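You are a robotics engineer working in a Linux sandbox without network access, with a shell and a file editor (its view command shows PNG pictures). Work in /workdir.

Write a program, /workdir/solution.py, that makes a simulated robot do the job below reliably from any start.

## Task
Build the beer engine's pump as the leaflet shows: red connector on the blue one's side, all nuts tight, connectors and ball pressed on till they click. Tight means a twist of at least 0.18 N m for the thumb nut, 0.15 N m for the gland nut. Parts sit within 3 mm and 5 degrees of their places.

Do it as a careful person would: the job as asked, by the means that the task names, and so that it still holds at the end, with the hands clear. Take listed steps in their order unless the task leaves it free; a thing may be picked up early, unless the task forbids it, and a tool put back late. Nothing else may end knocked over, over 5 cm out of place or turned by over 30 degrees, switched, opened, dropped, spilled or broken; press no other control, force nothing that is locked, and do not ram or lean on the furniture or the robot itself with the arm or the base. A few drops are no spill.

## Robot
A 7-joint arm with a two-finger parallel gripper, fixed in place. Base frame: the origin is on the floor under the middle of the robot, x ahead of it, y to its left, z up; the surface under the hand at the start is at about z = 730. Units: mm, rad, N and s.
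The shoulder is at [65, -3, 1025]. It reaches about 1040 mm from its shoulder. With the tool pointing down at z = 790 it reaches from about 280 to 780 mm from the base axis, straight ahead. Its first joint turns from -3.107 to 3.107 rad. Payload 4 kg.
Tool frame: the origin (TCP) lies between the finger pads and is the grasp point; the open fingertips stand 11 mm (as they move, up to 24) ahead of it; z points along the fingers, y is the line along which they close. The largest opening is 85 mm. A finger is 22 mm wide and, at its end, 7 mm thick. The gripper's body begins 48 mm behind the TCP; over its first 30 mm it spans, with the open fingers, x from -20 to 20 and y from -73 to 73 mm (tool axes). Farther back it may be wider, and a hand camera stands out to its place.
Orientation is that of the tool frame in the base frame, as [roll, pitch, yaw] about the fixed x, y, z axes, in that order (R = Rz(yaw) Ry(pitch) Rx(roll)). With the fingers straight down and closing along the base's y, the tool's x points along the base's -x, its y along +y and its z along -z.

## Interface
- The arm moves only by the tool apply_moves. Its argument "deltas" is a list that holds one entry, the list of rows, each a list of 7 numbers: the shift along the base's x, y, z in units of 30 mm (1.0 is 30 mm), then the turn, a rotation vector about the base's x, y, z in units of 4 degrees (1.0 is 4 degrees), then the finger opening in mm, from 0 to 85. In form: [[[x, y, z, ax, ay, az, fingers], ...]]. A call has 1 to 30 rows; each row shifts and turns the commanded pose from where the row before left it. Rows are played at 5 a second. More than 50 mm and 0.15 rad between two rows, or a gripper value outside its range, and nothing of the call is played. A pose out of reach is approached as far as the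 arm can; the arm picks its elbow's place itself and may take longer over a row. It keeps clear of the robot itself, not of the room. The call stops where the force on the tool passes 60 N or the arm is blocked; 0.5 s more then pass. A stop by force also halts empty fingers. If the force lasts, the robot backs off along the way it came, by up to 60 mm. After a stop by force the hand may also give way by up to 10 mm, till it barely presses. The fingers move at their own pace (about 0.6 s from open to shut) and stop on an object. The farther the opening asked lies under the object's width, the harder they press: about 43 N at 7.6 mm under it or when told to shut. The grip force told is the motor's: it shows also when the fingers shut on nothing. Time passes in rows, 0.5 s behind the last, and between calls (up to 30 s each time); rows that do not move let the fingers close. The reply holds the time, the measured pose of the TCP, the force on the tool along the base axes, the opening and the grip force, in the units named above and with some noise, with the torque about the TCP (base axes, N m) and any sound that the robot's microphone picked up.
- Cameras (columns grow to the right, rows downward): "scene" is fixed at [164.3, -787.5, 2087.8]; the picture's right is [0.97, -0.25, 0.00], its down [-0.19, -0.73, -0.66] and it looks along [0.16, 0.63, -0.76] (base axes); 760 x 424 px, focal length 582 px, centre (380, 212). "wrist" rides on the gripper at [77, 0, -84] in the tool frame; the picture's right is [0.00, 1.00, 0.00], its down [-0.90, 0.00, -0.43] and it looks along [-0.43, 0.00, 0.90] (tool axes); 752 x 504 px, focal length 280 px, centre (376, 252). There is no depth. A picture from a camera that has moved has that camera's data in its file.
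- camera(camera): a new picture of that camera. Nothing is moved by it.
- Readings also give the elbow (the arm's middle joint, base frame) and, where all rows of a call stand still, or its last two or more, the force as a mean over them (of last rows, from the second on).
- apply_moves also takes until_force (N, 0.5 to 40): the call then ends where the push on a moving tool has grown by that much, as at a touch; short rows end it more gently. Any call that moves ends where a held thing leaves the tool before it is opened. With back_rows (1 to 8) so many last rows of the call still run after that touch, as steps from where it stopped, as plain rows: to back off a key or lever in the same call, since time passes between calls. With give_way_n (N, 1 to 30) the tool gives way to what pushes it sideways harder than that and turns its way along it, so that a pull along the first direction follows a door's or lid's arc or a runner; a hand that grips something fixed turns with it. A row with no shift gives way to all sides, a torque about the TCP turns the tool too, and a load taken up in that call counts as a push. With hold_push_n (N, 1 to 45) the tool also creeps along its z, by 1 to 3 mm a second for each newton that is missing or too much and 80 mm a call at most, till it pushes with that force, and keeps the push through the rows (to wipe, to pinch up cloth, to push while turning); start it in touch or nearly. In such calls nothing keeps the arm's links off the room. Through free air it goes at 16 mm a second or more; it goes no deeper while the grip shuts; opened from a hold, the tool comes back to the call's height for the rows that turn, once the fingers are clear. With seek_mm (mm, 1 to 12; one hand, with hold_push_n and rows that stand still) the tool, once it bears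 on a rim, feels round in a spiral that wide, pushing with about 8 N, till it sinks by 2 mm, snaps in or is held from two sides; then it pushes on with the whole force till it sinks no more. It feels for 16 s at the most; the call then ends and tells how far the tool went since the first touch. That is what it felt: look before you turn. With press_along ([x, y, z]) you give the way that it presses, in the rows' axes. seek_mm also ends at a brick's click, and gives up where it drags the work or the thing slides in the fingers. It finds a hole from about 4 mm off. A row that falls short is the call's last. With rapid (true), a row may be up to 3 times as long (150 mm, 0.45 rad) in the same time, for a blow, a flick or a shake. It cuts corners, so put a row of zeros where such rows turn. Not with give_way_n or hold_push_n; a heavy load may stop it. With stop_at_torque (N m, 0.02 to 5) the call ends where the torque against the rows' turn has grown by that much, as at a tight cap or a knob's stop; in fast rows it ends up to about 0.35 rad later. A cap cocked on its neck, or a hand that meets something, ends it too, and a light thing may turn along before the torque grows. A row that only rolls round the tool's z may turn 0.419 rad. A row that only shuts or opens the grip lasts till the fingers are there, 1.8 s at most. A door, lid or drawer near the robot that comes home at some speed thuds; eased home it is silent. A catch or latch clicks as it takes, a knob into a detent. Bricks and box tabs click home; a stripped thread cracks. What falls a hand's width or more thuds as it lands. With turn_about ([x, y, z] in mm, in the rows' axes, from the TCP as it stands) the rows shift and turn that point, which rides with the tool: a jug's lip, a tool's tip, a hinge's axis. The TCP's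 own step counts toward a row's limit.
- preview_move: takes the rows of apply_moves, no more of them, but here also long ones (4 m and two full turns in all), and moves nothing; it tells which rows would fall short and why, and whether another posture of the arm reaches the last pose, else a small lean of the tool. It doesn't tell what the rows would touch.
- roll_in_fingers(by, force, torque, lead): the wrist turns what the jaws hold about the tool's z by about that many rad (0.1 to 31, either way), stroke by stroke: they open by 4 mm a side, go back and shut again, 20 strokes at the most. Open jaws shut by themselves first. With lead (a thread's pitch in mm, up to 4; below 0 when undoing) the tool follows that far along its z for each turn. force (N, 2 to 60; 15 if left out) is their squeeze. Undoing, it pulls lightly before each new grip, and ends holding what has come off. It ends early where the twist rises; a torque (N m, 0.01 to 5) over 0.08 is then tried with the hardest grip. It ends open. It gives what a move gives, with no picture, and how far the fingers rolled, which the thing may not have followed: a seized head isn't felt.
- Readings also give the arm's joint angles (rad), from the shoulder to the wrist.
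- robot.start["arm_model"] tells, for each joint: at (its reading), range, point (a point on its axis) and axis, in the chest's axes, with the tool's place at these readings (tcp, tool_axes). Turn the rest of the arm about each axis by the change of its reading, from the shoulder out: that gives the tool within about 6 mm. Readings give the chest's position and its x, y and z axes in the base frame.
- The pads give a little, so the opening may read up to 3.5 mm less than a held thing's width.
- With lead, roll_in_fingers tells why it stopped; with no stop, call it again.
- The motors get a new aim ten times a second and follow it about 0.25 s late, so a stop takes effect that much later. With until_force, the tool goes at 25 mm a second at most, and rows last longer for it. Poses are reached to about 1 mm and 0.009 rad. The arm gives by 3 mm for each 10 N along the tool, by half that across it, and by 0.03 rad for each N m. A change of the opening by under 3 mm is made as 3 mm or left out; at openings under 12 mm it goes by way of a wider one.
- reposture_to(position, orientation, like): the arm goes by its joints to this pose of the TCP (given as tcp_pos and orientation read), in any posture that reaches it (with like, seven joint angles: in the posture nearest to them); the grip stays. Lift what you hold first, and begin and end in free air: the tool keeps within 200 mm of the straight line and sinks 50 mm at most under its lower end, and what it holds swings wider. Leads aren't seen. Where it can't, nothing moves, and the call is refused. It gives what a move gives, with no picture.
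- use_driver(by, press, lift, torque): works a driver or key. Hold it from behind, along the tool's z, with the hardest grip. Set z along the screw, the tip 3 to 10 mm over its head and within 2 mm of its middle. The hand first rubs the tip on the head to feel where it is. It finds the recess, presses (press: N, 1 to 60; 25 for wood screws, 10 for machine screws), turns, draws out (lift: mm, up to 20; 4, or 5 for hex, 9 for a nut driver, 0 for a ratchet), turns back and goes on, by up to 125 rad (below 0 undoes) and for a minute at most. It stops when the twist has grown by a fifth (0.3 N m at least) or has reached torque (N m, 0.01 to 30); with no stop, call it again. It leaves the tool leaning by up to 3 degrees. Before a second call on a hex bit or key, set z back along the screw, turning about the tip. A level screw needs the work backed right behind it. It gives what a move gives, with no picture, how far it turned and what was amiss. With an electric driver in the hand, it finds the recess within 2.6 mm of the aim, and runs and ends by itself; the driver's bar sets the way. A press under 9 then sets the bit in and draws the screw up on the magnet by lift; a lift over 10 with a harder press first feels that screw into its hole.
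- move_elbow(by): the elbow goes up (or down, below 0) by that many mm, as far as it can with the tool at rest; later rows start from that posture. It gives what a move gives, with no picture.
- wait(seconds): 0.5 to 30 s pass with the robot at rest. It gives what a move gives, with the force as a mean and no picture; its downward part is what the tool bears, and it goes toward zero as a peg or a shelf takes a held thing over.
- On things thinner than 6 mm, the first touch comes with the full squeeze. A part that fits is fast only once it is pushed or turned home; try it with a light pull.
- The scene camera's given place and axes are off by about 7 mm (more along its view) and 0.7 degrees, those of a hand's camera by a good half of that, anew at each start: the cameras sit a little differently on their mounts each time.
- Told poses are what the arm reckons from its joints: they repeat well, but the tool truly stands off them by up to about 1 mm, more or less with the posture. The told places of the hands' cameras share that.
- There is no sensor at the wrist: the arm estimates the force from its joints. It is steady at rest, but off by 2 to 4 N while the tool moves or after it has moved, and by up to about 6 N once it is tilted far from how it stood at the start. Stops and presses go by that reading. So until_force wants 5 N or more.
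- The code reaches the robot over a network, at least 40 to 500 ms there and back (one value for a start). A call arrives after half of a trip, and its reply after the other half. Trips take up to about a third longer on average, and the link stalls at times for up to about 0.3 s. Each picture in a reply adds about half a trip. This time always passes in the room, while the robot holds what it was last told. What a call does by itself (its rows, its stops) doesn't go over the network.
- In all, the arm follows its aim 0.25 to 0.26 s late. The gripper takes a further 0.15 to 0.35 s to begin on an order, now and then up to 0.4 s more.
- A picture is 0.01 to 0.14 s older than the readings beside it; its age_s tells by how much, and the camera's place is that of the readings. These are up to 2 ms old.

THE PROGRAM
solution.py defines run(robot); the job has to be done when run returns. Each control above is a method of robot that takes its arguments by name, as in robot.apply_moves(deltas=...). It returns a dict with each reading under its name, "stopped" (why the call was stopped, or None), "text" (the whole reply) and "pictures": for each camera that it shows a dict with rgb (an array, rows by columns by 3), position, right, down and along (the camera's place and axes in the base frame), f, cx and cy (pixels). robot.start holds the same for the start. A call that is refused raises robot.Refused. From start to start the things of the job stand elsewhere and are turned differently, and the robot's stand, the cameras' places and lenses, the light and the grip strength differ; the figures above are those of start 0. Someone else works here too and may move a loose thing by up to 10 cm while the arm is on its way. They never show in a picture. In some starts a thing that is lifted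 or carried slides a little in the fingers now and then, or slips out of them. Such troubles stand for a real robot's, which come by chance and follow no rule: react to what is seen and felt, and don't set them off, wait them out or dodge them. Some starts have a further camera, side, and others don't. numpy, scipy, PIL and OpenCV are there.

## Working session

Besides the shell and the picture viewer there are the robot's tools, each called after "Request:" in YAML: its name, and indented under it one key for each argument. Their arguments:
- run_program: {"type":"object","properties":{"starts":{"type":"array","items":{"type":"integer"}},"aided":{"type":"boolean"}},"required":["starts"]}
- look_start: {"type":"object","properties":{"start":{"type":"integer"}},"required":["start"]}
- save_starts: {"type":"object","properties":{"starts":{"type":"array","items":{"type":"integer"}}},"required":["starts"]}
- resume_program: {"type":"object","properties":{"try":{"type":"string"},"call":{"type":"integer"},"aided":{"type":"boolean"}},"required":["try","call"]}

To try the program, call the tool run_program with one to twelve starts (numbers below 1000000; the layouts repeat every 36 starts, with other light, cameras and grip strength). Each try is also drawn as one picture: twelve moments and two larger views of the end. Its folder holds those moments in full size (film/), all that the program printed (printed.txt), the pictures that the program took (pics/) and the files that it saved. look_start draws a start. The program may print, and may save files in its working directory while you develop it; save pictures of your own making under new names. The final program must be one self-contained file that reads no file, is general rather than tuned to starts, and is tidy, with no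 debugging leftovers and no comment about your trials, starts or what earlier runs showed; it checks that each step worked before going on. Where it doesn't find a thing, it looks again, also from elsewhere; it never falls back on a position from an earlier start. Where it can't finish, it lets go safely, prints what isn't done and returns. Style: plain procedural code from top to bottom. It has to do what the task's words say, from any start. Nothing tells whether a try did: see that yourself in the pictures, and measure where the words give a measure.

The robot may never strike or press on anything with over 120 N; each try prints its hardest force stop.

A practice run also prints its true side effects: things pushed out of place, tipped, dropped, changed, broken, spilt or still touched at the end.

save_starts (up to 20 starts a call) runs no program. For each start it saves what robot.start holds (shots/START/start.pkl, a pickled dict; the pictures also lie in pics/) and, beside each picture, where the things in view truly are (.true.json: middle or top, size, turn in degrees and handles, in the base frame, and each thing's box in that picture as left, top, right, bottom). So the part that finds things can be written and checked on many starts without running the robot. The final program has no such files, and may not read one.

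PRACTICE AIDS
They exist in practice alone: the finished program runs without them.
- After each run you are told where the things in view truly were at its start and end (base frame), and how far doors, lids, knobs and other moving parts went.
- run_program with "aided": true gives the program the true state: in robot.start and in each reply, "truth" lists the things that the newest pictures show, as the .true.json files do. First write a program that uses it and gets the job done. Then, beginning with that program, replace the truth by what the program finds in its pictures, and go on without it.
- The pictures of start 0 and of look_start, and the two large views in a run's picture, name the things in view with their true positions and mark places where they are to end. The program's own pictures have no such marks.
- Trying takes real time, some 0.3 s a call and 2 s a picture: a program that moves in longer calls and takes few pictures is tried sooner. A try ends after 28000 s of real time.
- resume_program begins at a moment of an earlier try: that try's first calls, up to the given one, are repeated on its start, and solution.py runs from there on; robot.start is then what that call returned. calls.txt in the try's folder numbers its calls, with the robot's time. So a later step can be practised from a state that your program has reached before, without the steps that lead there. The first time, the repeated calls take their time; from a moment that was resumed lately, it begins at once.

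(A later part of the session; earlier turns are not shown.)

```bash
cd /workdir; cat src/e_*.py
```

```text
# ---------------------------------------------------------------- what stands where

def on_pump(x, y, height):
    return pump["p"] + pump["R"] @ [x, y, height]


def pump_parts(but=None):
    """The base and the fitted parts, each as kind, place and axes."""
    places = {"base": (0, 0, 0), **pump["fitted"]} if "p" in pump else {}
    return [(kind_of(name), on_pump(*place), pump["R"]) for name, place in places.items() if name != but]


def screens_but(name):
    """The placed shapes that may hide a part: the pump and what the hand holds."""
    parts = pump_parts(name) + ([(kind_of(arm["held"]), *held_pose())] if arm["held"] else [])
    return [(SHAPES[kind], p, R) for kind, p, R in parts]


def floor_at(points):
    """The z of the table under these points, or of a flat face of the pump where there is one."""
    z = np.full(points.shape[:-1], TABLE)
    for kind, p, R in pump_parts():
        x, y, _ = np.moveaxis((points - p) @ R, -1, 0)
        for _, x0, x1, y0, y1, _, high in (piece for piece in SHAPES[kind] if piece[0] == "slab"):
            z = np.where((x0 < x) & (x < x1) & (y0 < y) & (y < y1), np.maximum(z, p[2] + high), z)
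    return z


def columns_of(kind, p, R):
    columns = []
    for what, *size in SHAPES[kind]:
        if what == "slab":
            middle, half = p + R @ np.add(size[1::2], size[0::2]) / 2, np.subtract(size[1::2], size[0::2]) / 2
            columns.append(column(middle, middle[2] - TABLE + half[2] + 1.5, 0.5, half, np.arctan2(R[1, 0], R[0, 0])))
        elif what == "globe":
            middle = p + R[:, 2] * size[1]
            columns.append(column(middle, middle[2] - TABLE + size[0], size[0]))
        elif what != "rim":
            radius, low, high, x, y = size
            a, b = p + R @ [x, y, low], p + R @ [x, y, high]
            if stance(R) != "lying":
                columns.append(column(b, max(a[2], b[2]) - TABLE + 2, radius + 0.3))
            else:
                columns.append(column((a + b) / 2, max(a[2], b[2]) - TABLE + radius, 0, ((high - low) / 2, radius),
                                      np.arctan2(R[1, 2], R[0, 2])))
    return columns


def obstacles(but=None):
    parts = pump_parts(but) + [(kind_of(name), *pose) for name, pose in things.items() if name not in (but, arm["held"], "base")]
    return room["columns"] + [one for part in parts for one in columns_of(*part)]


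def stray_columns():
    """Columns that cover wherever a loose part may have been put meanwhile."""
    return [[*one[:3], one[3] + 100, *one[4:]] for name, pose in things.items() if name != arm["held"]
            for one in columns_of(kind_of(name), *pose)]


def held_pose():
    t, Q = arm["hold"]
    return arm["p"] + arm["R"] @ t, arm["R"] @ Q


def load_points():
    """Points on the held part, in the tool frame."""
    if not arm["held"]:
        return np.zeros((0, 3))
    t, Q = arm["hold"]
    shape = SHAPES[kind_of(arm["held"])]
    return np.vstack([outline(shape, eye, 6)[0] for eye in (Q[2] * 500 + 1, -Q[2] * 500 + 1)] + [np.zeros(3)]) @ Q.T + t


# ---------------------------------------------------------------- looking about

def viewpoint(target, distance, yaw, lean=0.0, back=0.23):
    """The pose from which the camera sees the target, back rad off the fingers' direction."""
    R = hand_axes(yaw, lean)
    return target - R @ [77 - distance * np.sin(back), 0, distance * np.cos(back) - 84], R


def look_from(poses, grip=None):
    """A view from each of these poses that can be taken up, raised where something stands in the way."""
    views = []
    for p, R in poses:
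        skin, columns = np.vstack([hand_points(85 if grip is None else grip), load_points()]) @ R.T, obstacles()
        p = next((q for q in (drawn_in(p, R, p[2] + up) for up in range(0, 300, 10))
                  if gap_to(skin + q, columns) > 20 and reachable(q, R)), None)
        if p is not None:
            try:
                travel(p, R, grip)
            except Trouble:
                if arm["held"] or np.linalg.norm(arm["force"]) > 25:
                    raise
            views.append(look())
    return views


def sweep():
    """Views of the whole bench from fairly near."""
    poses = []
    for r, lean, angles in ((660, 0.35, np.arange(1.6, -0.9, -0.3)), (430, 0.25, np.arange(-0.8, 1.6, 0.4))):
        poses += [(polar(a, r, TABLE + 240), hand_axes(a, lean)) for a in angles
                  if cv2.pointPolygonTest(room["outline"], tuple(polar(a, r + 40, 0)[:2]), False) > 0]
    return look_from(poses, 85)


def look_round(spot, distance, swings):
    """Views of a spot from these sides."""
    lean = np.clip((distance_out(spot) - 550) / 500, 0, 0.6)
    return look_from([viewpoint(spot, distance, bearing(spot) + swing, lean) for swing in swings], 85)


def find(name):
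    """Looks for a part round about its last place, then all over the bench, and makes sure of it from near."""
    kind = kind_of(name)
    spots = [things.pop(name)[0]] if name in things else []
    spots += [fallen[name], pump["p"]] if name in fallen else []
    for spot in spots + [None]:
        views = sweep() if spot is None else look_round(spot, 330, (-1.8, -0.6, 0.6, 1.8) if name in fallen else (-0.6, 0.6))
        p, R, sure = search(name, views, [520, 200], 700) if spot is None else search(name, views, spot, 220)
        if sure > 0.3 and name != "base":
            things[name] = p, R
            views = look_round(foot_of(kind, p, R), 170 + height_of(kind) / 2, (-1.2, 0, 1.2))
            del things[name]
            p, R, sure = max(refit(name, p, R, views), search(name, views, p, 170), key=lambda one: one[2])
        if sure_enough(kind, sure):
            things[name] = p, R
            return
    fallen.setdefault(name, spots[0] if spots else pump["p"])
    raise Trouble("it is not to be found")


def confirm(name, views):
    """Fits a part anew to these views. Tells whether it still is about where it was."""
    kind = kind_of(name)
    p, R, sure = refit(name, *things[name], views, True)
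    if not sure_enough(kind, sure):
        elsewhere = search(name, views, things[name][0], 170)
        if sure_enough(kind, elsewhere[2] - 0.05) and elsewhere[2] > sure + 0.2:
            p, R, sure = elsewhere
        if sure < 0.33:
            find(name)
            return False
    same = np.linalg.norm(p - things[name][0]) < 4 and np.linalg.norm(R - things[name][1]) < 0.2
    things[name] = p, R
    return same


# ---------------------------------------------------------------- taking and setting down

ROUND = np.radians(np.arange(0, 360, 10))
FAR_LEANS = (0.0, 0.2, -0.2, 0.35, -0.35, 0.5, 0.62, 0.74, 0.85, 0.95)


def standing_hold(kind, lean):
    """Where a standing part's bottom lies in the tool frame when it is taken with this lean."""
    tip, _, width, _ = GRIPS[kind]
    x = -np.clip(lean / 0.3, -1, 1) * 6.6
    up = np.array([np.sin(lean), 0, -np.cos(lean)])
    return np.array([x, 0, finger_reach(width)]) - up * (tip + (11 - abs(x)) * abs(np.sin(lean)))


def standing_grasps(kind, pose, lean):
    """Ways to take a standing part: the tool's pose, the opening before, the width held."""
    for yaw in ROUND + np.arctan2(pose[1][1, 0], pose[1][0, 0]):
        R = hand_axes(yaw, lean)
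        yield pose[0] - R @ standing_hold(kind, lean), R, GRIPS[kind][1], GRIPS[kind][2]


def low_grasp(point, room_under, yaw, lean, width):
    """A grasp round a point of a toppled part, with the fingertips as deep as the room under it allows."""
    R, height = hand_axes(yaw, lean), room_under - 1.2
    x = -np.clip(lean / 0.6, -1, 1) * (11 - min(height / 1.35, 6))
    deep = (height - (11 - abs(x)) * abs(np.sin(lean))) / np.cos(lean)
    return point - R @ [x, 0, finger_reach(width) - min(deep, 12)], R, width + 18, width


def lying_grasp(kind, pose, lean, swing):
    """A way to take a lying part, the camera turned by swing from its top end: by its sides or by its ends."""
    p, A = pose
    along, width = (height_of(kind) / 2, height_of(kind)) if abs(np.sin(swing)) > 0.7 else (LYING[kind][3], GRIPS[kind][2])
    point = p + A[:, 2] * along
    return low_grasp(point, point[2] - floor_at(point), np.arctan2(A[1, 2], A[0, 2]) + swing, lean, width)


def grasps(kind, pose, lean):
    """The ways to take a part with this lean, however it rests."""
    if stance(pose[1]) == "standing":
        return list(standing_grasps(kind, pose, lean))
    if stance(pose[1]) == "overturned":
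        width, deep = OVERTURNING[kind]
        return [low_grasp(pose[0] - UP * deep / 2 + 3 * lean * heading(yaw), deep / 2, yaw, lean, width) for yaw in ROUND]
    swings = [0, np.pi] + [np.pi / 2, -np.pi / 2] * (20 < height_of(kind) < 45)
    swings += [0.25, -0.25, np.pi + 0.25, np.pi - 0.25] * (kind in CLICKING and lean > 0.3)
    return [lying_grasp(kind, pose, lean, swing) for swing in swings]


def best_pose(choices, columns, headroom, least=2.0):
    """Of these choices (place, axes, opening, ...), the clearest one within reach, or None."""
    best, most = None, -np.inf
    for choice in choices:
        p, R, opening = choice[:3]
        if reachable(p, R) and reachable(p + UP * headroom, R):
            gap, (joints, stretch) = hand_gap(p, R, opening, columns), joints_for(p, R)
            failures = sum(np.linalg.norm(p - q) < 150 and np.linalg.norm(R - Q) < 0.4 for q, Q in arm["failed poses"])
            worth = min(gap, 12) - abs(joints[4:]) @ [2, 0, 1] - max(stretch - 705, 0) / 10 - 20 * failures
            if gap > least and worth > most:
                best, most = choice, worth
    return best


def best_grasp(name, pose, choices):
    kind = kind_of(name)
    own = [one for one in columns_of(kind, *pose) if kind in ("base", "top block")
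           and one[3] > 1 and np.hypot(one[0] - pose[0][0], one[1] - pose[0][1]) > 9]
    floor = TABLE if kind == "base" else floor_at(pose[0])
    columns = [one for one in obstacles(name) + own if one[2] > floor + 2]
    return best_pose(choices, columns, 65 if kind in ("barrel", "piston") else 40)


def any_grasp(name):
    for lean in FAR_LEANS:
        grasp = best_grasp(name, things[name], grasps(kind_of(name), things[name], lean))
        if grasp:
            return grasp
    return None


def check_hold(view):
    """Makes sure that the held part is still in the fingers. Gives its pose as the view shows it, and how well."""
    name, kind = arm["held"], kind_of(arm["held"])
    slack, reaches = (1.5, (5, 3, 2, 1.2, 1)) if kind in RINGS else (0.7, (3, 2, 1.2, 1))
    p, R, share = fit(SHAPES[kind], *held_pose(), [view], [slack, slack, 0, 0, 0, 0.03 * (kind == "top block")], (), reaches)
    if kind in RINGS and share < 0.45:
        fallen[name] = arm["p"] * [1, 1, 0] + UP * TABLE
        raise Trouble("it does not show on the fingers")
    if kind not in RINGS and (arm["width"] < arm["held width"] - 4 or arm["reply"]["grip_force"] < 0.8):
        fallen[name] = arm["p"] * [1, 1, 0] + UP * TABLE
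        arm["held"] = None
        del things[name]
        raise Trouble("it slipped out of the fingers")
    return p, R, share


def follow_slide(view):
    """Measures the hold anew where the part has slid or turned a little in the fingers. More than that is trouble."""
    kind, firm = kind_of(arm["held"]), check_hold(view)
    shape, (p, R), square = SHAPES[kind], held_pose(), kind == "top block"
    near = max((fit(shape, firm[0] - UP * down, about_z(spin) @ R, [view], [0.7, 0.7, 2, 0.02, 0.02, 0.05 * square], (), (3, 2, 1.2, 1))
                for down in (0, 3, 6) for spin in ((0, -0.08, 0.08) if square else (0,))), key=lambda one: one[2])
    shifts = np.array([[x, 0, z] for x in range(-10, 11) for z in range(-10, 11)]) @ arm["R"].T
    pads = arm["p"] + arm["R"][:, 2] * 18
    tipped = [(pads + T @ (p - pads), T @ R) for T in (turn(arm["R"][:, 1] * a) for a in np.arange(-0.32, 0.33, 0.08))]
    scores = np.array([agreement([view], shape, q, Q, shifts) for q, Q in tipped])
    i, j = np.unravel_index(scores.argmax(), scores.shape)
    far = fit(shape, tipped[i][0] + shifts[j], tipped[i][1], [view], [2, 2, 2, 0.04, 0.04, 0.05 * square], (), (3, 2, 1.2, 1))
    q, Q, _ = far if far[2] > near[2] + 0.2 else near
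    if np.linalg.norm(q - p) > 9 or Q[:, 2] @ R[:, 2] < np.cos(0.08):
        raise Trouble("it has slid in the fingers")
    if np.linalg.norm(q - p) > 2.6 or square and np.linalg.norm(q - p) + 40 * np.linalg.norm(Q - R) > 1.6:
        arm["hold"] = (q - arm["p"]) @ arm["R"], arm["R"].T @ Q


def take(name, choose):
    """Looks at a part, grips it by the grasp that choose() gives, and lifts it. False where there is no grasp."""
    kind = kind_of(name)
    for _ in range(6):
        grasp = choose()
        if grasp is None:
            return False
        p, R, opening, width = grasp
        t, Q = (things[name][0] - p) @ R, R.T @ things[name][1]
        views = (look_from([(p - R[:, 2] * 125, R)], opening)
                 or look_from([viewpoint(things[name][0], 220, yaw_of(R), 0.3)], opening)
                 or look_from([viewpoint(things[name][0], 300, bearing(p), 0.4)], opening))
        if not confirm(name, views):
            continue
        over = max(one[2] for one in columns_of(kind, *things[name])) + finger_reach(opening) + 16 - p[2]
        travel(drawn_in(things[name][0] - R @ t, R, p[2] + min(over, 60)), R)
        views.append(look())
        if not (confirm(name, views[-1:]) and confirm(name, views)):
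            continue
        R = things[name][1] @ Q.T
        p = things[name][0] - R @ t
        if move(p + UP * 3, R, step=10, until_force=12):
            rise(40)
            continue
        settle(p + UP * 3, R)
        shift(-UP * 3)
        set_grip(width - SOFT[kind] if kind in SOFT else 0)
        pause()
        if abs(arm["width"] - width) > 4 or arm["reply"]["grip_force"] < 1 and kind not in RINGS:
            set_grip(opening)
            rise(40)
            find(name)
            continue
        arm["held"], arm["held width"], arm["opening"] = name, arm["width"], opening
        middle = (things[name][0] - arm["p"]) @ arm["R"]
        arm["hold"] = np.array([t[0] if kind in RINGS else middle[0], t[1], middle[2]]), Q
        if kind != "base":
            shift(UP * 28, step=7)
            p, R, _ = check_hold(look())
            arm["hold"] = (p - arm["p"]) @ arm["R"], arm["R"].T @ R
        return True
    raise Trouble("it could not be gripped")


def hand_for(p, R):
    """The tool's pose that gives the held part this pose."""
    t, Q = arm["hold"]
    return p - R @ Q.T @ t, R @ Q.T


def levelled(Q, least=-np.pi):
    """The axes of a part held as Q, with the camera toward the base's x and the tool leant to set the part upright."""
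    return hand_axes(0, max(np.arctan2(Q[0, 2], -Q[2, 2]), least)) @ Q


def let_go(opening, by=40, back=0):
    """Opens the fingers and lifts them; from under a part that leans on them they first draw back."""
    arm["held"] = None
    set_grip(opening)
    if back:
        shift(-arm["R"][:, 2] * back, until_force=12)
    rise(by)


def free_spots(name, near):
    """Places on the bench with room round them, the better ones first."""
    columns = obstacles(name) + room["kept free"]
    size = max(one[3] + np.hypot(one[4], one[5]) for one in columns_of(kind_of(name), *things[name]))
    ranked = []
    for spot in (polar(a, r, TABLE) for r in range(380, 661, 20) for a in np.arange(-0.7, 1.5, 20 / r)):
        if cv2.pointPolygonTest(room["outline"], (spot[0], spot[1]), True) > size + 45:
            space = min(gap_to(spot[None], [one], 200) - 0.4 * (one[2] - TABLE) for one in columns) - size
            if space > 10:
                ranked.append((min(space, 70) - np.linalg.norm(spot - near) / 25 - abs(distance_out(spot) - 540) / 12, spot))
    return [spot for _, spot in sorted(ranked, key=lambda one: -one[0])]


def set_down(axes, suits=lambda pose: True):
    """Sets the held part on a free spot, with one of these axes(spot), in a pose that suits."""
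    name, (t, Q) = arm["held"], arm["hold"]
    columns, middle = obstacles(), height_of(kind_of(name)) / 2
    skin = hand_points(arm["width"])
    load = np.vstack([load_points(), skin[skin[:, 2] > 0] + [0, 0, 0.5]])
    for spot in free_spots(name, things[name][0])[:120]:
        choices = []
        for A in axes(spot):
            p, R = hand_for(spot - A[:, 2] * middle, A)
            p = p + UP * (TABLE - (load @ R[2]).min() - p[2])
            choices.append((p, R, arm["opening"], (p + R @ t, A)))
        choice = best_pose(choices, columns, 45, 4.0)
        if choice and suits(choice[3]):
            break
    else:
        return False
    p, R, opening, pose = choice
    travel(p + UP * 20, R)
    move(p + UP * 5, step=8, until_force=8) or shift(-UP * 6, step=1.5, until_force=6)
    things[name] = pose
    let_go(opening, back=75 * (name == "top block" and stance(pose[1]) == "lying"))
    return True


def as_held(spot):
    """The held part's axes as they were on the bench, turned every way."""
    return [about_z(yaw) @ things[arm["held"]][1] for yaw in ROUND]


def take_anyhow(name):
    """Takes a part by any grasp; a neighbour that stands in the hand's way is put aside first."""
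    for other in sorted(set(things) - {name}, key=lambda other: np.linalg.norm(things[other][0] - things[name][0])):
        if take(name, lambda: any_grasp(name)):
            return
        if np.linalg.norm(things[other][0] - things[name][0]) < 220 and take(other, lambda: any_grasp(other)):
            room["kept free"].append(column(things[name][0], 0, 150))
            done = set_down(as_held)
            room["kept free"].pop()
            if not done:
                raise Trouble("there is no room to clear the way")
    if not take(name, lambda: any_grasp(name)):
        raise Trouble("the hand cannot get at it")


def move_aside(name, suits=lambda pose: True):
    """Takes a part in any way and sets it where it suits, or at least nearer to hand."""
    take_anyhow(name)
    if not (set_down(as_held, suits) or set_down(as_held)):
        raise Trouble("there is no room to set it down")


def raising_grasp(name, pose):
    """A slanting grasp from which a toppled part can be turned upright, or over its edge."""
    kind = kind_of(name)
    if stance(pose[1]) == "lying":
        return best_grasp(name, pose, [lying_grasp(kind, pose, 0.9, np.pi), lying_grasp(kind, pose, -0.68, 0)])
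    return best_grasp(name, pose, grasps(kind, pose, 1.08)) if stance(pose[1]) == "overturned" else None


def stand_up(name):
    """Stands a toppled part on its bottom."""
    def top_to_robot(spot):
        A = things[name][1]
        return [about_z(bearing(spot) + np.pi + off - np.arctan2(A[1, 2], A[0, 2])) @ A for off in (0, 0.3, -0.3)]

    for _ in range(7):
        if stance(things[name][1]) == "standing":
            return
        if take(name, lambda: raising_grasp(name, things[name])):
            in_two_stages = stance(things[name][1]) == "overturned" and kind_of(name) in LYING
            raised = levelled(arm["hold"][1], -0.49 if in_two_stages else -0.81)
            if set_down(lambda spot: [about_z(yaw) @ raised for yaw in ROUND]) and name in fallen:
                find(name)
        elif stance(things[name][1]) != "standing":
            take_anyhow(name)
            if not set_down(top_to_robot, lambda pose: raising_grasp(name, pose)):
                set_down(as_held)
        if arm["held"]:
            raise Trouble("there is no room to set it down")
    raise Trouble("it could not be stood up")


def take_standing(name, lean, suits=lambda grasp: True):
    """Takes a part upright with this lean; first stands it up or brings it nearer where that is needed."""
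    def grasp_at(pose):
        choices = [one for one in standing_grasps(kind_of(name), pose, lean) if suits((pose, one))]
        return best_grasp(name, pose, choices) if stance(pose[1]) == "standing" else None

    if name not in things:
        find(name)
    for _ in range(4):
        stand_up(name)
        if take(name, lambda: grasp_at(things[name])):
            return
        if stance(things[name][1]) == "standing":
            move_aside(name, grasp_at)
    raise Trouble("no grasp for it was found")
```

```bash
cd /workdir; cat src/f_*.py
```

```text
# ---------------------------------------------------------------- the pump

# The leaflet's steps: the part, its spot on the pump, the height at which its bottom meets the pump,
# and the height at which it ends.
STEPS = [("foot valve", (0, 0), 41, 26), ("bottom seal", (0, 0), 52, 26), ("barrel", (0, 0), 54, 34),
         ("piston", (0, 0), 130, 41), ("flap valve", (0, 0), 201, 63), ("top seal", (0, 0), 130, 123),
         ("top block", (0, 0), 201, 123.5)]
STEPS += [(f"thumb nut {n + 1}", STUDS[corner], 156, 144) for n, corner in enumerate((0, 2, 1, 3))]
STEPS += [("gland seal", (0, 0), 201, 158), ("gland nut", (0, 0), 201, 150), ("blue connector", INLET, 38, 26),
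          ("red connector", OUTLET, 156, 144), ("ball", (0, 0), 201, 188)]
# The heights from which some parts fall into place, since the fingers cannot follow them.
DROPS = {"bottom seal": 35, "flap valve": 160, "top seal": 124}
ROD_END = [rod(5, 125, 146.3), rod(3.5, 146.3, 157.5)]
LEADS = {"thumb nut": 1.0, "gland nut": 1.5}
TWIST = 0.3


def refit_pump(views, slack=4.0):
    """Fits the base anew to these views. Gives how far it has shifted, or None where it does not show."""
    p, R, share = fit(SHAPES["base"], pump["p"], pump["R"], views, [slack, slack, 0, 0, 0, slack / 100], screens_but("base"))
    if share < 0.4:
        return None
    moved = np.linalg.norm(p - pump["p"]) + 60 * np.linalg.norm(R - pump["R"])
    pump["p"], pump["R"] = p, R
    return moved


def inspect(height, swings=(-0.9, 0.9)):
    """Looks at the pump from two sides and takes its place from that; searches for it if it has been moved."""
    for distance in (190, 330, 420):
        a, grip = bearing(pump["p"]), None if arm["held"] else 60
        pump["views"] = look_from([viewpoint(on_pump(0, 0, height), distance, a + swing, 0, 0.33)
                                   for swing in sorted(swings, key=lambda s: abs(wrap(a + s - yaw_of(arm["R"]))))], grip)
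        if refit_pump(pump["views"]) is not None:
            return
        shifts = cells([0, 0], 120, 3, -TABLE).reshape(-1, 3)
        turned = [about_z(a) @ pump["R"] for a in np.arange(-0.6, 0.61, 0.1)]
        scores = np.array([agreement(pump["views"], SHAPES["base"], pump["p"], R, shifts, screens_but("base")) for R in turned])
        i, j = np.unravel_index(scores.argmax(), scores.shape)
        before = pump["p"], pump["R"]
        pump["p"], pump["R"] = pump["p"] + shifts[j], turned[i]
        if refit_pump(pump["views"]) is not None:
            return
        pump["p"], pump["R"] = before
    raise Trouble("the pump is not to be seen")


def survey():
    """Finds the bench, the base and the parts, and trims the camera's mount on the base."""
    rise(max(1090 - arm["p"][2], 1))
    things.clear()
    pump.pop("p", None)
    change_posture(polar(-0.45, 420, 1090), hand_axes(-0.45, 0.3))
    ring = [-0.45, 0, 0.45, 0.9, 1.35]
    views = look_from([(polar(a, 400, 1040), hand_axes(a, 0.5)) for a in ring]
                      + [(polar(a, 580, 1045), hand_axes(a, 0.65)) for a in ring[::-1]], 85)
    learn_bench(views)
    map_room(views)
    p, R, sure = search("base", views, [520, 200], 550)
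    if sure < 0.36:
        views += sweep()
        p, R, sure = search("base", views, [520, 200], 550)
        if sure < 0.36:
            raise Trouble("the pump's base is not to be found")
    pump["p"], pump["R"] = p, R
    poses = [viewpoint(p + UP * 40, distance, bearing(p) + swing, lean) for swing, lean, distance in (
        (-2.6, 0, 380), (-1.57, 0, 300), (-0.7, 0.5, 370), (0, 0, 300), (0.7, 0.5, 330), (1.57, 0, 300), (2.6, 0, 320))]
    close = look_from([(np.array([*q[:2], max(q[2], TABLE + 215)]), Q) for q, Q in poses], 85)
    for tries_left in (1, 0):
        trim = arm["trim"]
        p, R, share = fit(SHAPES["base"], p, R, close, [10, 10, 0, 0, 0, 0.1], reaches=(8, 6, 4, 3, 2, 1.5, 1.2, 1), trim=True)
        if share > 0.55:
            break
        if not tries_left:
            raise Trouble("the pump's base does not keep its place")
        arm["trim"] = trim
        inspect(40)
        close = look_from([(q + pump["p"] - p, Q) for q, Q in poses], 85)
        p, R = pump["p"], pump["R"]
    pump["p"], pump["R"], pump["views"] = p, R, close
    views = [aim_camera(view, arm["trim"]) for view in views + close]
    map_room(views)
    names = sorted((step[0] for step in STEPS), key=lambda name: name in ("barrel", "ball"))
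    for more_views in (list, sweep):
        if len(things) < len(names):
            views, layers = views + more_views(), {}
            for name in (name for name in names if name not in things):
                p, R, sure = search(name, views, [520, 200], 700, layers)
                if sure_enough(kind_of(name), sure):
                    things[name] = p, R


def within_reach(p, R):
    """Whether the hand can work on a pump that stands so."""
    a, tab = bearing(p), np.arctan2(R[1, 0], R[0, 0]) - np.pi / 2
    poses = [(p + UP * 310, hand_axes(a))] + [(p + R @ [*stud, 222], hand_axes(a)) for stud in STUDS]
    blue = any(reachable(p + R @ [*INLET, 115], hand_axes(tab + off, -0.15)) for off in (0, 0.3, -0.3))
    return blue and all(reachable(*pose) for pose in poses)


def draw_base_nearer():
    """Where the base stands too far off, slides it nearer by as little as will do."""
    for _ in range(3):
        p, R = pump["p"], pump["R"]
        if within_reach(p, R):
            return
        choices = []
        for far, off, spin in np.ndindex(15, 7, 5):
            q, Q = p - (far + 1) * 10 * heading(bearing(p) + (off - 3) * 0.25), about_z((spin - 2) * 0.15) @ R
            if within_reach(q + 5 * heading(bearing(q)), Q):
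                swept = [columns_of("base", (p + q) / 2, R)[0], columns_of("base", q, Q)[0]]
                rim_points = outline(SHAPES["base"][:1], UP * 999, 8)[0] @ Q.T + q
                blocking = [name for name, pose in things.items() if gap_to(
                    outline(SHAPES[kind_of(name)], pose[1][2] * 999 + 1, 8)[0] @ pose[1].T * [1, 1, 0] + pose[0] * [1, 1, 0]
                    + UP * TABLE, swept) < 14]
                if gap_to(rim_points, room["columns"]) > 10:
                    choices.append((10 * far + 8 * abs(spin - 2) + 12 * len(blocking), q, Q, blocking))
        _, q, Q, blocking = min(choices, key=lambda one: one[0])
        room["kept free"] = columns_of("base", q, Q)
        for name in blocking:
            move_aside(name)
        room["kept free"] = []
        things["base"] = p, R
        gripped = take("base", lambda: any_grasp("base"))
        p, R = things.pop("base")
        if not gripped:
            raise Trouble("the hand cannot get at the base")
        arm["held"] = None
        move(*hand_for(q, Q), step=4)
        pump["p"], pump["R"] = held_pose()
        let_go(arm["opening"], 150)
        inspect(40)


def clear_pump():
    """Puts aside the parts that the hand could not get at once the pump has grown."""
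    for n, (name, *_) in enumerate(STEPS):
        if name in things and np.linalg.norm(things[name][0] - pump["p"]) < 250:
            pump["fitted"] = {other: np.array([*spot, seat]) for other, spot, _, seat in STEPS[:n]}
            hemmed_in = any_grasp(name) is None
            pump["fitted"] = {}
            if hemmed_in and any_grasp(name):
                move_aside(name)


# ---------------------------------------------------------------- fitting a part

def fitting_poses(kind, t, A, point, spins=None):
    """Tool poses that set a part, held with its bottom at t and the axes A, upright on a point of the pump."""
    if kind == "top block":
        axes = [pump["R"]]
    else:
        axes = [about_z(yaw) @ pump["R"] @ levelled(A) for yaw in ROUND]
    return [(point - B @ A.T @ t, B @ A.T, max(GRIPS[kind][2:])) for B in axes]


def best_fitting(kind, t, A, spot, entry, seat):
    """The tool's pose at the part's deepest point, with the hand turned clear of the pump."""
    point = on_pump(*spot, DROPS.get(kind, seat))
    columns = [one for one in obstacles() if np.hypot(one[0] - point[0], one[1] - point[1]) > 5 or one[4]]
    headroom = max(entry, 201 * (kind == "top seal")) + 25 - (point[2] - TABLE)
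    return best_pose(fitting_poses(kind, t, A, point), columns, headroom, -0.5)


def take_to_fit(name, spot, entry, seat):
    """Takes a part with the least lean that lets the hand fit it."""
    kind = kind_of(name)
    if kind == "top block":
        return take_standing(name, 0, lambda both: best_fitting(
            kind, standing_hold(kind, 0), both[1][1].T @ both[0][1], spot, entry, seat))
    for lean in (-0.15, -0.2, -0.1, -0.3, 0, -0.36) if kind == "blue connector" else (0, 0.15, 0.3):
        if best_fitting(kind, standing_hold(kind, lean), hand_axes(0, lean).T, spot, entry, seat):
            return take_standing(name, lean)
    raise Trouble("the hand has no room at the pump")


def sight(kind, spot, views):
    """Where the pictures show the thing that this part goes on or into, in the pump's own x and y."""
    if kind in ("piston", "top seal"):
        owner, shape, offset = "barrel", SHAPES["barrel"], (0, 0)
    elif kind == "red connector":
        owner, shape, offset = "top block", [NIPPLE], OUTLET
    elif kind == "thumb nut":
        owner, shape, offset = "base", [rod(2.5, 144, 154.8, *spot)], spot
    elif kind == "blue connector":
        owner, shape, offset = "base", [rod(4.6, 24.6, 36, *spot)], spot
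    elif "piston" in pump["fitted"]:
        owner, shape, offset = "piston", ROD_END, (0, 0)
    else:
        owner, shape, offset = "base", [rod(20.2, 24.6, 38.4), rim(9.1, 38.4)], (0, 0)
    before = on_pump(*pump["fitted"].get(owner, (0, 0, 0)))
    p, _, share = fit(shape, before, pump["R"], views, [1.5, 1.5, 0, 0, 0, 0], screens_but(owner))
    place = ((p if share > 0.3 else before) - pump["p"]) @ pump["R"]
    if owner != "base":
        pump["fitted"][owner] = place
    return place[:2] + offset


def height_held():
    return held_pose()[0][2] - TABLE


def hold_at(xy, height, step=12.0):
    """Sets the held part upright over a spot of the pump, its bottom at this height."""
    A = held_pose()[1]
    A = pump["R"] if arm["held"] == "top block" else turn(np.cross(A[:, 2], UP)) @ A
    p, R = hand_for(on_pump(*xy, height), A)
    if move(p, R, step=step, until_force=10):
        return False
    settle(p, R, arm["hold"][0])
    return True


def lower(height, force=7, step=3.0):
    """Lowers the held part till its bottom is at this height or it meets something."""
    shift(UP * (height - height_held()), step=step, until_force=force)
    return height_held()


def bring(name, spot, entry, seat):
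    """Carries the held part over its spot and measures both. Gives the spot as it is seen."""
    kind = kind_of(name)
    for _ in range(3):
        pose = best_fitting(kind, *arm["hold"], spot, entry, seat)
        if pose is None:
            raise Trouble("the hand has no room at the pump")
        over = max(entry + 25, 165 if entry < 60 and spot == (0, 0) else 0, 215 * (kind == "top seal"))
        travel(drawn_in(pose[0], pose[1], TABLE + over - (pose[1] @ arm["hold"][0])[2]), pose[1])
        view = look()
        follow_slide(view)
        before = pump["p"], pump["R"]
        moved = refit_pump([view])
        pump["p"], pump["R"] = before
        if kind == "top block" or moved is not None and moved < 4:
            break
        inspect(entry)
    views = pump["views"] + [view]
    xy = sight(kind, spot, views)
    if over > entry + 25:
        hold_at(xy, entry + 22, 20)
        views.append(look())
        follow_slide(views[-1])
        xy = sight(kind, spot, views)
    return xy


def feel_in(xy, start, aim, enough, force=7):
    """Lowers the held part from start toward aim; where it stops above enough, tries again a little to each side."""
    for n in range(20):
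        off = 0.55 * np.sqrt(n) * heading(2.4 * n)[:2]
        if hold_at(xy + off, start) and lower(aim, force) < enough:
            return xy + off
        stuck = height_held()
        shift(UP * 4, step=4)
        start = min(start, stuck + 3)
        if n % 3 == 0:
            follow_slide(look())
    raise Trouble("it does not go on")


def screw_tight(kind):
    """Turns the nut between the fingers till its twist has risen. Gives how far the fingers rolled for that."""
    rolled = 0.0
    for _ in range(10):
        reply = note(arm["robot"].roll_in_fingers(by=31, force=15, torque=TWIST, lead=LEADS[kind]), True)
        arm["grip"] = min(arm["width"], 85.0)
        rolled += reply["fingers rolled"]
        if "twist" in reply["text"]:
            return rolled
    return np.inf


def press(forces):
    """Presses down, harder each time, till a click is heard."""
    for force in forces:
        play([(arm["aim p"], arm["aim R"])] * 6, hold_push_n=force, press_along=[0, 0, -1])
        if "heard" in arm["reply"]["text"]:
            break
    clicked = "heard" in arm["reply"]["text"]
    shift(UP * np.clip(0.25 * arm["force"][2], 0, 10))
    return clicked


def seen_in_place(name, swings=(-0.9, 0.9)):
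    """Looks where a fitted part has come to rest. Tells whether it shows on its seat."""
    kind, place = kind_of(name), pump["fitted"][name]
    inspect(min(place[2] + height_of(kind), 170), swings)
    views, others = pump["views"], screens_but(name)
    fits = [fit(SHAPES[kind], on_pump(*place) + UP * up, pump["R"], views, [1.5, 1.5, 2, 0.05, 0.05, 0.02], others, (3, 2, 1.2, 1))
            for up in (0, 4)]
    p, R, share = max(fits, key=lambda one: one[2])
    if share < 0.5 or kind in SOFT and paint(views, kind, p, R, others) < 0.15:
        return False
    place[:2] = ((p - pump["p"]) @ pump["R"])[:2]
    return True


def tighten_again(name):
    """Grips a nut on the pump and turns it till it is tight. Tells whether it was so already."""
    kind, (x, y, seat) = kind_of(name), pump["fitted"][name]
    hold = standing_hold(kind, 0), hand_axes(0).T
    pose = best_fitting(kind, *hold, (x, y), seat + 5, seat)
    if pose is None:
        raise Trouble("the hand has no room at the pump")
    p, R, opening = pose
    travel(p + UP * 25, R, opening)
    pump["views"].append(look())
    p = on_pump(*sight(kind, (x, y), pump["views"]), seat) - R @ hold[0]
    if move(p, R, step=5, until_force=10):
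        inspect(seat)
        raise Trouble("the hand does not get round it")
    settle(p, R)
    rolled = screw_tight(kind)
    let_go(opening, 30)
    if rolled == np.inf:
        raise Trouble("it does not get tight")
    return rolled < 1.5


def tighten_all(kind):
    """Goes round the nuts of a kind till none gives any more, since each lets the others loosen a little."""
    for _ in range(3):
        if all([tighten_again(name) for name in pump["fitted"] if kind_of(name) == kind]):
            break


def press_home(name):
    """Presses on a part's top with the shut fingertips. Tells whether it clicked."""
    kind, (x, y, seat) = kind_of(name), pump["fitted"][name]
    top = on_pump(x, y, seat + height_of(kind))
    for lean in (0, -0.15, -0.3):
        axes = [hand_axes(yaw, lean) for yaw in ROUND + np.arctan2(pump["R"][1, 0], pump["R"][0, 0])]
        tip = np.array([-np.sign(lean) * 6, 0, finger_reach(0)])
        pose = best_pose([(top - R @ tip, R, 0) for R in axes], obstacles(name), 30, 0.0)
        if pose:
            travel(pose[0] + UP * 22, pose[1], 0)
            move(pose[0], step=3, until_force=7)
            clicked = press((20, 30, 40))
            rise(25)
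            return clicked
    raise Trouble("the hand has no room at the pump")


def put_on(name, spot, entry, seat):
    """Fetches a part, feels it into its place and makes it fast there."""
    kind = kind_of(name)
    take_to_fit(name, spot, entry, seat)
    xy = bring(name, spot, entry, seat)
    if kind in DROPS:
        xy = feel_in(xy, entry + 3, DROPS[kind], DROPS[kind] + 5, 6)
    elif kind == "top block":
        feel_in(xy, entry + 3, 153, 156, 8)
        xy = feel_in(np.zeros(2), 153, seat - 4, seat + 8, 10)
    elif kind in LEADS:
        xy = feel_in(xy, entry + 3, seat, seat + 9, 6)
    elif kind in CLICKING:
        xy = feel_in(xy, entry + 3, seat, entry - 3.5, 8)
    else:
        xy = feel_in(xy, entry + 3, seat - 3, seat + (3.3 if kind == "barrel" else 8))
    if kind in CLICKING and press((18, 25)):
        pump["clicked"].add(name)
    del things[name]
    pump["fitted"][name] = np.array([*xy, seat])
    arm["held"] = None
    if kind in LEADS:
        if np.linalg.norm(arm["hold"][0] - standing_hold(kind, 0)) > 2.5:
            R = hand_axes(yaw_of(arm["R"]))
            p = held_pose()[0] - R @ standing_hold(kind, 0)
            set_grip(GRIPS[kind][3])
            move(p, R)
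            settle(p, R)
        screw_tight(kind)
    let_go(GRIPS[kind][3], 25)


def do_step(name, spot, entry, seat):
    """One step of the leaflet, with its checks."""
    kind = kind_of(name)
    if name not in pump["fitted"]:
        put_on(name, spot, entry, seat)
    if not seen_in_place(name) and kind in SOFT and not seen_in_place(name, (-1.6, 0, 1.6)):
        del pump["fitted"][name]
        fallen[name] = pump["p"]
        raise Trouble("it does not show in its place")
    if name in ("thumb nut 4", "gland nut"):
        tighten_all(kind)
    if kind in CLICKING and name not in pump["clicked"] and not press_home(name):
        raise Trouble("it did not click")


# ---------------------------------------------------------------- the job

def free_hand():
    """Gets the hand clear and sets down what it still holds."""
    if not arm["held"] and arm["reply"]["grip_force"] > 3:
        set_grip(min(arm["width"] + 12, 85))
    rise(30)
    if arm["held"] and not set_down(as_held):
        raise Trouble("there is no room to set it down")
    room["kept free"] = []
    things.pop("base", None)


def persist(what, action, *arguments):
    """Tries an action a few times; after a mishap it frees the hand and finds what fell. Tells whether it came off."""
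    for attempt in range(6):
        try:
            if attempt:
                free_hand()
                for name in [name for name in fallen if name not in things and name not in pump["fitted"]]:
                    find(name)
            action(*arguments)
            return True
        except Exception as trouble:
            print(f"{what}: {trouble}")
    return False


def run(robot):
    arm.update({"robot": robot, "held": None, "grip": 85.0, "trim": np.zeros(6), "failed poses": []})
    pump.update({"fitted": {}, "clicked": set()})
    room.update({"columns": [], "kept free": []})
    note(robot.start, True)
    steps = list(STEPS)
    if persist("looking over the bench", survey):
        persist("drawing the base nearer", draw_base_nearer)
        persist("making room round the base", clear_pump)
        while steps and persist(steps[0][0], do_step, *steps[0]):
            steps.pop(0)
    persist("freeing the hand", free_hand)
    persist("lifting the hand", rise, 70)
    print("Not done: " + ", ".join(step[0] for step in steps) if steps else "The pump is built.")
```

```bash
cd /workdir; cat dev/overlay.py dev/vt.py dev/x6.py dev/ed.py dev/mk.sh dev/t34.py; ls runs | tail -30
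```

```text
# ================================================================ development log
import sys, pickle, traceback, time, functools, re
np.set_printoptions(precision=2, suppress=True, linewidth=200)
DEV = dict(pics=[], calls=0, step='', truth=None, events=[])
def _stack():
    return '/'.join(f.name for f in traceback.extract_stack()[:-2] if f.name in globals() and f.name not in ('run', '_run', 'play', 'move', 'shift', 'note', 'do_step', 'put_on', 'take_to_fit', '_stack', 'persist') and not f.name.startswith('_'))
def _rel(p):
    return (p - pump['p']) @ pump['R'] if 'p' in pump else p
class _Spy:
    def __init__(s, r): s.r, s.Refused, s.start = r, r.Refused, r.start
    def __getattr__(s, n):
        def f(**k):
            DEV['calls'] += 1
            try: rep = getattr(s.r, n)(**k)
            except s.Refused as e:
                print('   REFUSED', n, e); raise
            if n == 'camera':
                DEV['truth'] = rep.get('truth')
                DEV['pics'].append(dict(tag=DEV['step'] + ':' + _stack(), call=DEV['calls'], p=arm['p'], R=arm['R'], w=arm['width'], held=arm['held'], hold=arm.get('hold'), trim=arm['trim'], pump=(pump.get('p'), pump.get('R'), dict(pump['fitted'])), things=dict(things), truth=rep.get('truth')))
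                print('  %d pic %d %s' % (DEV['calls'], len(DEV['pics']), _stack()))
            else:
                p = np.array(rep['tcp_pos']); R = Rotation.from_euler('xyz', rep['orientation']).as_matrix(); DEV['t'] = rep['time']
                extra = ' | '.join(l for l in rep['text'].split('\n') if re.search('heard|stopped|rolled|short|felt', l))
                print('  %d %.0fs %s %s %s' % (DEV['calls'], rep['time'], _stack(), '' if n == 'apply_moves' else n, ','.join('%s=%s' % x for x in k.items() if x[0] in ('until_force', 'hold_push_n'))),
                      ('part', _rel(p + R @ arm['hold'][0])) if arm['held'] else ('tcp', p), 'F', np.array(rep['wrist_force']), 'w', rep['gripper_width'], rep['grip_force'], 'q', np.array(rep['joint angles'])[[2, 4, 5, 6]], np.array(rep['joint angles'])[:2], extra)
                if 'left the tool' in extra or 'thud' in extra or 'crack' in extra: DEV['events'].append('%s@%d %s' % (DEV['step'], DEV['calls'], extra[:60]))
            return rep
        return f
def _trace(name, show):
    g = globals()[name]
    def _w(*a, **k):
        r = g(*a, **k); 
        try: print('    >', name, *show(a, r))
        except Exception as e: print('    >', name, 'LOGERR', e)
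        return r
    globals()[name] = _w
_fit = fit
def fit(*a, **k):
    r = _fit(*a, **k); DEV.setdefault('sh', []).append(round(r[2], 2)); del DEV['sh'][:-3]; return r
_trace('check_hold', lambda a, r: (arm['held'], (r[0] - held_pose()[0]) @ arm['R'], round(r[2], 2)))
_fs = follow_slide
def follow_slide(v):
    h = arm['hold']; _fs(v)
    if arm['hold'] is not h: print('    > followed', arm['hold'][0] - h[0], np.degrees(Rotation.from_matrix(arm['hold'][1] @ h[1].T).as_rotvec()))
_trace('confirm', lambda a, r: (a[0], r, things[a[0]][0], things[a[0]][1][:, 2], DEV['sh'][-1]))
_trace('refit_pump', lambda a, r: (r and round(r, 2), pump['p'], DEV['sh'][-1]))
_trace('sight', lambda a, r: (a[0], r, DEV['sh'][-1]))
_trace('seen_in_place', lambda a, r: (a[0], r, pump['fitted'][a[0]], DEV['sh'][-2:], round(DEV['paint'], 2), [(_rel(np.array(t['centre'])), t['tilt']) for t in DEV['truth'] or [] if np.linalg.norm((np.array(t['centre']) - on_pump(*pump['fitted'][a[0]]))[:2]) < 15 and a[0].split()[0][:4] in t['name'].replace('inlet', 'blue').replace('outlet', 'red ')]))
_paint = paint
def paint(*a):
    DEV['paint'] = _paint(*a); return DEV['paint']
_trace('search', lambda a, r: (a[0], r[0], r[1] is not None and r[1][:, 2], round(r[2], 2)))
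_trace('survey', lambda a, r: (pump['p'], arm['trim'], len(things), len(room['columns'])))
def _dump():
    pickle.dump(DEV['pics'], open('pics.pkl', 'wb'))
_do = do_step
def do_step(*s):
    DEV['step'] = s[0]; print('==', s[0], DEV['calls'])
    pickle.dump(({k: v for k, v in arm.items() if k not in ('robot', 'reply') and not isinstance(k, tuple)}, things, {k: v for k, v in pump.items() if k != 'views'}, dict(room, fallen=fallen)), open('state%d.pkl' % DEV['calls'], 'wb'))
    try: return _do(*s)
    finally: _dump()
def print(*a, _print=print, **k):
    e = sys.exc_info()[1]
    if e is not None and sys._getframe(1).f_code.co_name == 'persist':
        DEV['events'].append('%d %s' % (DEV['calls'], a[0]))
        if not isinstance(e, Trouble): traceback.print_exc(file=sys.stdout); DEV['events'].append('CRASH')
    _print(*a, **k)
_run = run
def run(robot):
    so = sys.stdout; sys.stdout = open('out.txt', 'w', buffering=1)
    try: _run(_Spy(robot))
    except Exception as e:
        traceback.print_exc(file=sys.stdout); DEV['events'].append('CRASH %s %r' % (DEV['step'], e))
    _dump(); sys.stdout = so
    print(len(pump['fitted']), 'fitted;', '; '.join(DEV['events'])[:500])
import sys,os,json,glob,pickle,time,re; sys.path.insert(0,'/workdir/dev')
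import numpy as np,cv2
from util import load,sheet
for f in sorted(glob.glob('/workdir/src/[a-f]_*.py')): exec(compile(open(f).read(),f,'exec'),globals())
np.set_printoptions(precision=2,suppress=True,linewidth=170)
arm['trim']=np.zeros(6); arm['failed poses']=[]
NAME={'pump base':'base','pump barrel':'barrel','rod ball':'ball','inlet connector':'blue connector','outlet connector':'red connector'}
def runlog(d):
    L=json.load(open(d+'/log.json'))['log']; f=[x for x in sorted(glob.glob(d+'/pics/*.png'),key=lambda x:int(os.path.basename(x).split('_')[0])) if not os.path.basename(x).startswith('000')]
    f=f[-len(L):]; return [dict(file=a,tag=l[0],cam=l[1],p=np.array(l[2]),R=Rotation.from_euler('xyz',l[3]).as_matrix(),w=l[4],truth=l[6] if len(l)>6 else None) for a,l in zip(f,L)]
def V(e): return make_view(load(e['file']),e['p'],e['R'],e['w'])
def truepose(t):
    n=NAME.get(t['name'],t['name']); y=np.radians(t['yaw']); c=np.array(t['centre'])
    if n=='base': return np.array([*c[:2],730])+about_z(y)@[0,18.5,0],about_z(y)
    if t['tilt']>60:
        R=about_z(y)@turn([np.radians(t['tilt']),0,0]); return c-R[:,2]*t['size'][2]/2,R
    return np.array([*c[:2],(t['foot_top_z'][0]+t['foot_top_z'][1]-t['size'][2])/2]),about_z(y)
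def alltruth(L):
    T={}
    for e in L:
        for t in e['truth'] or []: T.setdefault((NAME.get(t['name'],t['name']),tuple(t['centre']) if t['name']=='thumb nut' else 0),t)
    return [(k[0],t) for k,t in T.items()]
def draw(view,items,S=4,pad=10,size=None,tag='',gamma=.75):
    P=[];
    for shape,p,R in items:
        pts,_=edges_in(view,shape,p,R,gap=2.5); P.append(project(view,pts@R.T+p))
    A=np.vstack(P)
    if len(A)==0: A=np.array([[376,252.]])
    lo=np.maximum(A.min(0)-pad,0).astype(int); hi=np.minimum(A.max(0)+pad,[752,504]).astype(int)
    if size: S=size/(hi-lo).max()
    im=(255*(view['rgb'][lo[1]:hi[1],lo[0]:hi[0]]/255)**gamma).clip(0,255).astype(np.uint8); im=cv2.resize(im,None,fx=S,fy=S,interpolation=cv2.INTER_CUBIC)
    for u in (A-lo+.5)*S-.5: cv2.circle(im,(int(u[0]*16),int(u[1]*16)),8,(255,0,255),-1,cv2.LINE_AA,4)
    cv2.putText(im,tag,(2,11),0,.4,(255,255,0)); return im
def plog(run):
    d='/workdir/runs/'+run; L=pickle.load(open(d+'/pics.pkl','rb'))
    f=[x for x in sorted(glob.glob(d+'/pics/*.png'),key=lambda x:int(os.path.basename(x).split('_')[0])) if not os.path.basename(x).startswith('000')]
    for e,a in zip(L,f): e['file']=a
    return [None]+L
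def VV(e): arm['trim']=e['trim']; return V(e)
def state(run,call=10**9):
    fs=sorted((int(re.findall(r'state(\d+)',f)[0]),f) for f in glob.glob('/workdir/runs/'+run+'/state*.pkl')); f=[x for x in fs if x[0]<=call] or fs[:1]
    a,t,p,r=pickle.load(open(f[-1][1],'rb')); arm.update(a); things.clear(); things.update(t); pump.clear(); pump.update(p); room.update(r)
def restore(e):
    arm.update(p=e['p'],R=e['R'],width=e['w'],held=e['held'],hold=e['hold'],trim=e['trim']); pump['p'],pump['R'],pump['fitted']=e['pump'][0],e['pump'][1],dict(e['pump'][2]); things.clear(); things.update(e['things'])
import os
_full = _run
def _run(robot):
    if int(re.findall(r'start(\d+)', os.getcwd())[0]) < 900: return _full(robot)
    arm.update({"robot": robot, "held": None, "grip": 85.0, "trim": np.zeros(6), "failed poses": []}); pump.update({"fitted": {}, "clicked": set()}); room.update({"columns": [], "kept free": []})
    note(robot.start, True); survey(); DEV['step'] = 'x'
    pickle.dump(({k: v for k, v in arm.items() if k not in ('robot', 'reply') and not isinstance(k, tuple)}, things, {k: v for k, v in pump.items() if k != 'views'}, room), open('state0.pkl', 'wb'))
    N = {'barrel': 'pump barrel', 'ball': 'rod ball', 'blue connector': 'inlet connector', 'red connector': 'outlet connector'}
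    print(os.getcwd()); m = re.findall(r'start(\d+)', os.getcwd()); k = int(m[0]) % 4 if m else int(pump['p'][0]) % 4
    for name in (('thumb nut 1', 'flap valve', 'gland nut'), ('piston', 'top block', 'thumb nut 2'),
                 ('flap valve', 'barrel', 'thumb nut 3', 'foot valve'), ('thumb nut 4', 'flap valve', 'gland nut'))[k]:
        DEV['step'] = 'topple ' + name; c0 = DEV['calls']; print('==', name); kd = kind_of(name)
        try:
            over = kd in ('top block', 'flap valve')
            take_standing(name, 1.08 if over else 0.9)
            raised = hand_axes(0, -0.82 if over else -0.66) @ arm['hold'][1]
            if not set_down(lambda spot: [about_z(yaw) @ raised for yaw in ROUND]): raise Trouble('no room')
            if 'nut' in kd:
                fallen[name] = things[name][0] * [1, 1, 0] + UP * TABLE; find(name)
                if stance(things[name][1]) == 'lying' and take(name, lambda: best_grasp(name, things[name], [lying_grasp(kd, things[name], 0.9, 0), lying_grasp(kd, things[name], -0.68, np.pi)])):
                    Q = arm['hold'][1]; raised = hand_axes(0, np.arctan2(-Q[0, 2], Q[2, 2])) @ Q
                    if not set_down(lambda spot: [about_z(yaw) @ raised for yaw in ROUND]): raise Trouble('no room')
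            fallen[name] = things.pop(name)[0] * [1, 1, 0] + UP * TABLE
            def tr():
                c = [t for t in DEV['truth'] if t['name'] == N.get(kd, kd)]
                if not c: return '?'
                t = min(c, key=lambda t: np.linalg.norm(t['centre'] - things[name][0])); return '%d/%s' % (t['tilt'], stance(things[name][1])[0])
            DEV['step'] = 'raise ' + name; print('== raise', name); c0 = DEV['calls']
            find(name); s = tr(); stand_up(name)
            DEV['events'].append('%s %s>%s %d' % (name[:7], s, tr(), DEV['calls'] - c0))
        except Exception as e:
            traceback.print_exc(file=sys.stdout); DEV['events'].append('%s: %s' % (DEV['step'], e))
            try: free_hand()
            except Exception: arm['held'] = None; set_grip(85); rise(40)
        _dump()
    DEV['events'][:] = [e for e in DEV['events'] if 'thud' not in e]
A,B,C,D,E_,F=['/workdir/src/'+x for x in 'a_motion.py b_shapes.py c_vision.py d_search.py e_handling.py f_steps.py'.split()]
def sub(f,a,b,n=1):
    s=open(f).read(); assert s.count(a)>=1,(f,a); open(f,'w').write(s.replace(a,b,n))
def fn(f,name,new):
    """replace a whole top-level function"""
    import re
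    s=open(f).read(); i=s.index('def '+name+'('); m=re.search(r'\n\n\n(?=\S)|\n\Z',s[i:]); j=i+m.start()
    new=new.strip('\n')
    open(f,'w').write(s[:i]+new+s[j:] if new else s[:i].rstrip('\n')+s[j:])
cd /workdir; export OMP_NUM_THREADS=1 OPENBLAS_NUM_THREADS=1; (timeout 550 python3 dev/mock2.py $(seq 0 2 35) > /tmp/o0 2>&1 & timeout 550 python3 dev/mock2.py $(seq 1 2 35) > /tmp/o1 2>&1; wait); cat /tmp/o0 /tmp/o1 | sed "s/ connector//g; s/thumb nut/tn/g; s/'//g" | grep -v "fitted 16" | grep -v "is built" | grep -v "^     \[\]   !flip" | cut -c1-200 | head -${1:-60}; cat /tmp/o0 /tmp/o1 | grep -c "fitted 16"
from vt import *
run='028_start187'; L=plog(run); state(run,700); ims=[]
for i,pose in ((163,None),(166,1),(169,1),(170,1),(171,1)):
    e=L[i]; restore(e); v=VV(e); pose=things['red connector'] if pose is None else (np.array([498.07,-317.67,730]),np.eye(3))
    ims.append(draw(v,[(SHAPES['red connector'],*pose)],size=240,pad=14,tag=str(i)))
    print(i,fit(SHAPES['red connector'],*pose,[v],[2,2,0,0,0,0])[2],paint([v],'red connector',*pose),[(t['centre'],t['tilt']) for t in e['truth'] if t['name']=='outlet connector'])
sheet(ims,5)
024_start9
025_start0
025_start13
025_start30
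026_start184
026_start185
026_start187
026_start190
026_start191
026_start192
026_start194
026_start195
026_start199
026_start205
026_start207
026_start214
027_start900
027_start901
027_start910
027_start915
028_start184
028_start187
028_start191
028_start192
028_start199
028_start207
028_start900
028_start901
028_start910
028_start915
```

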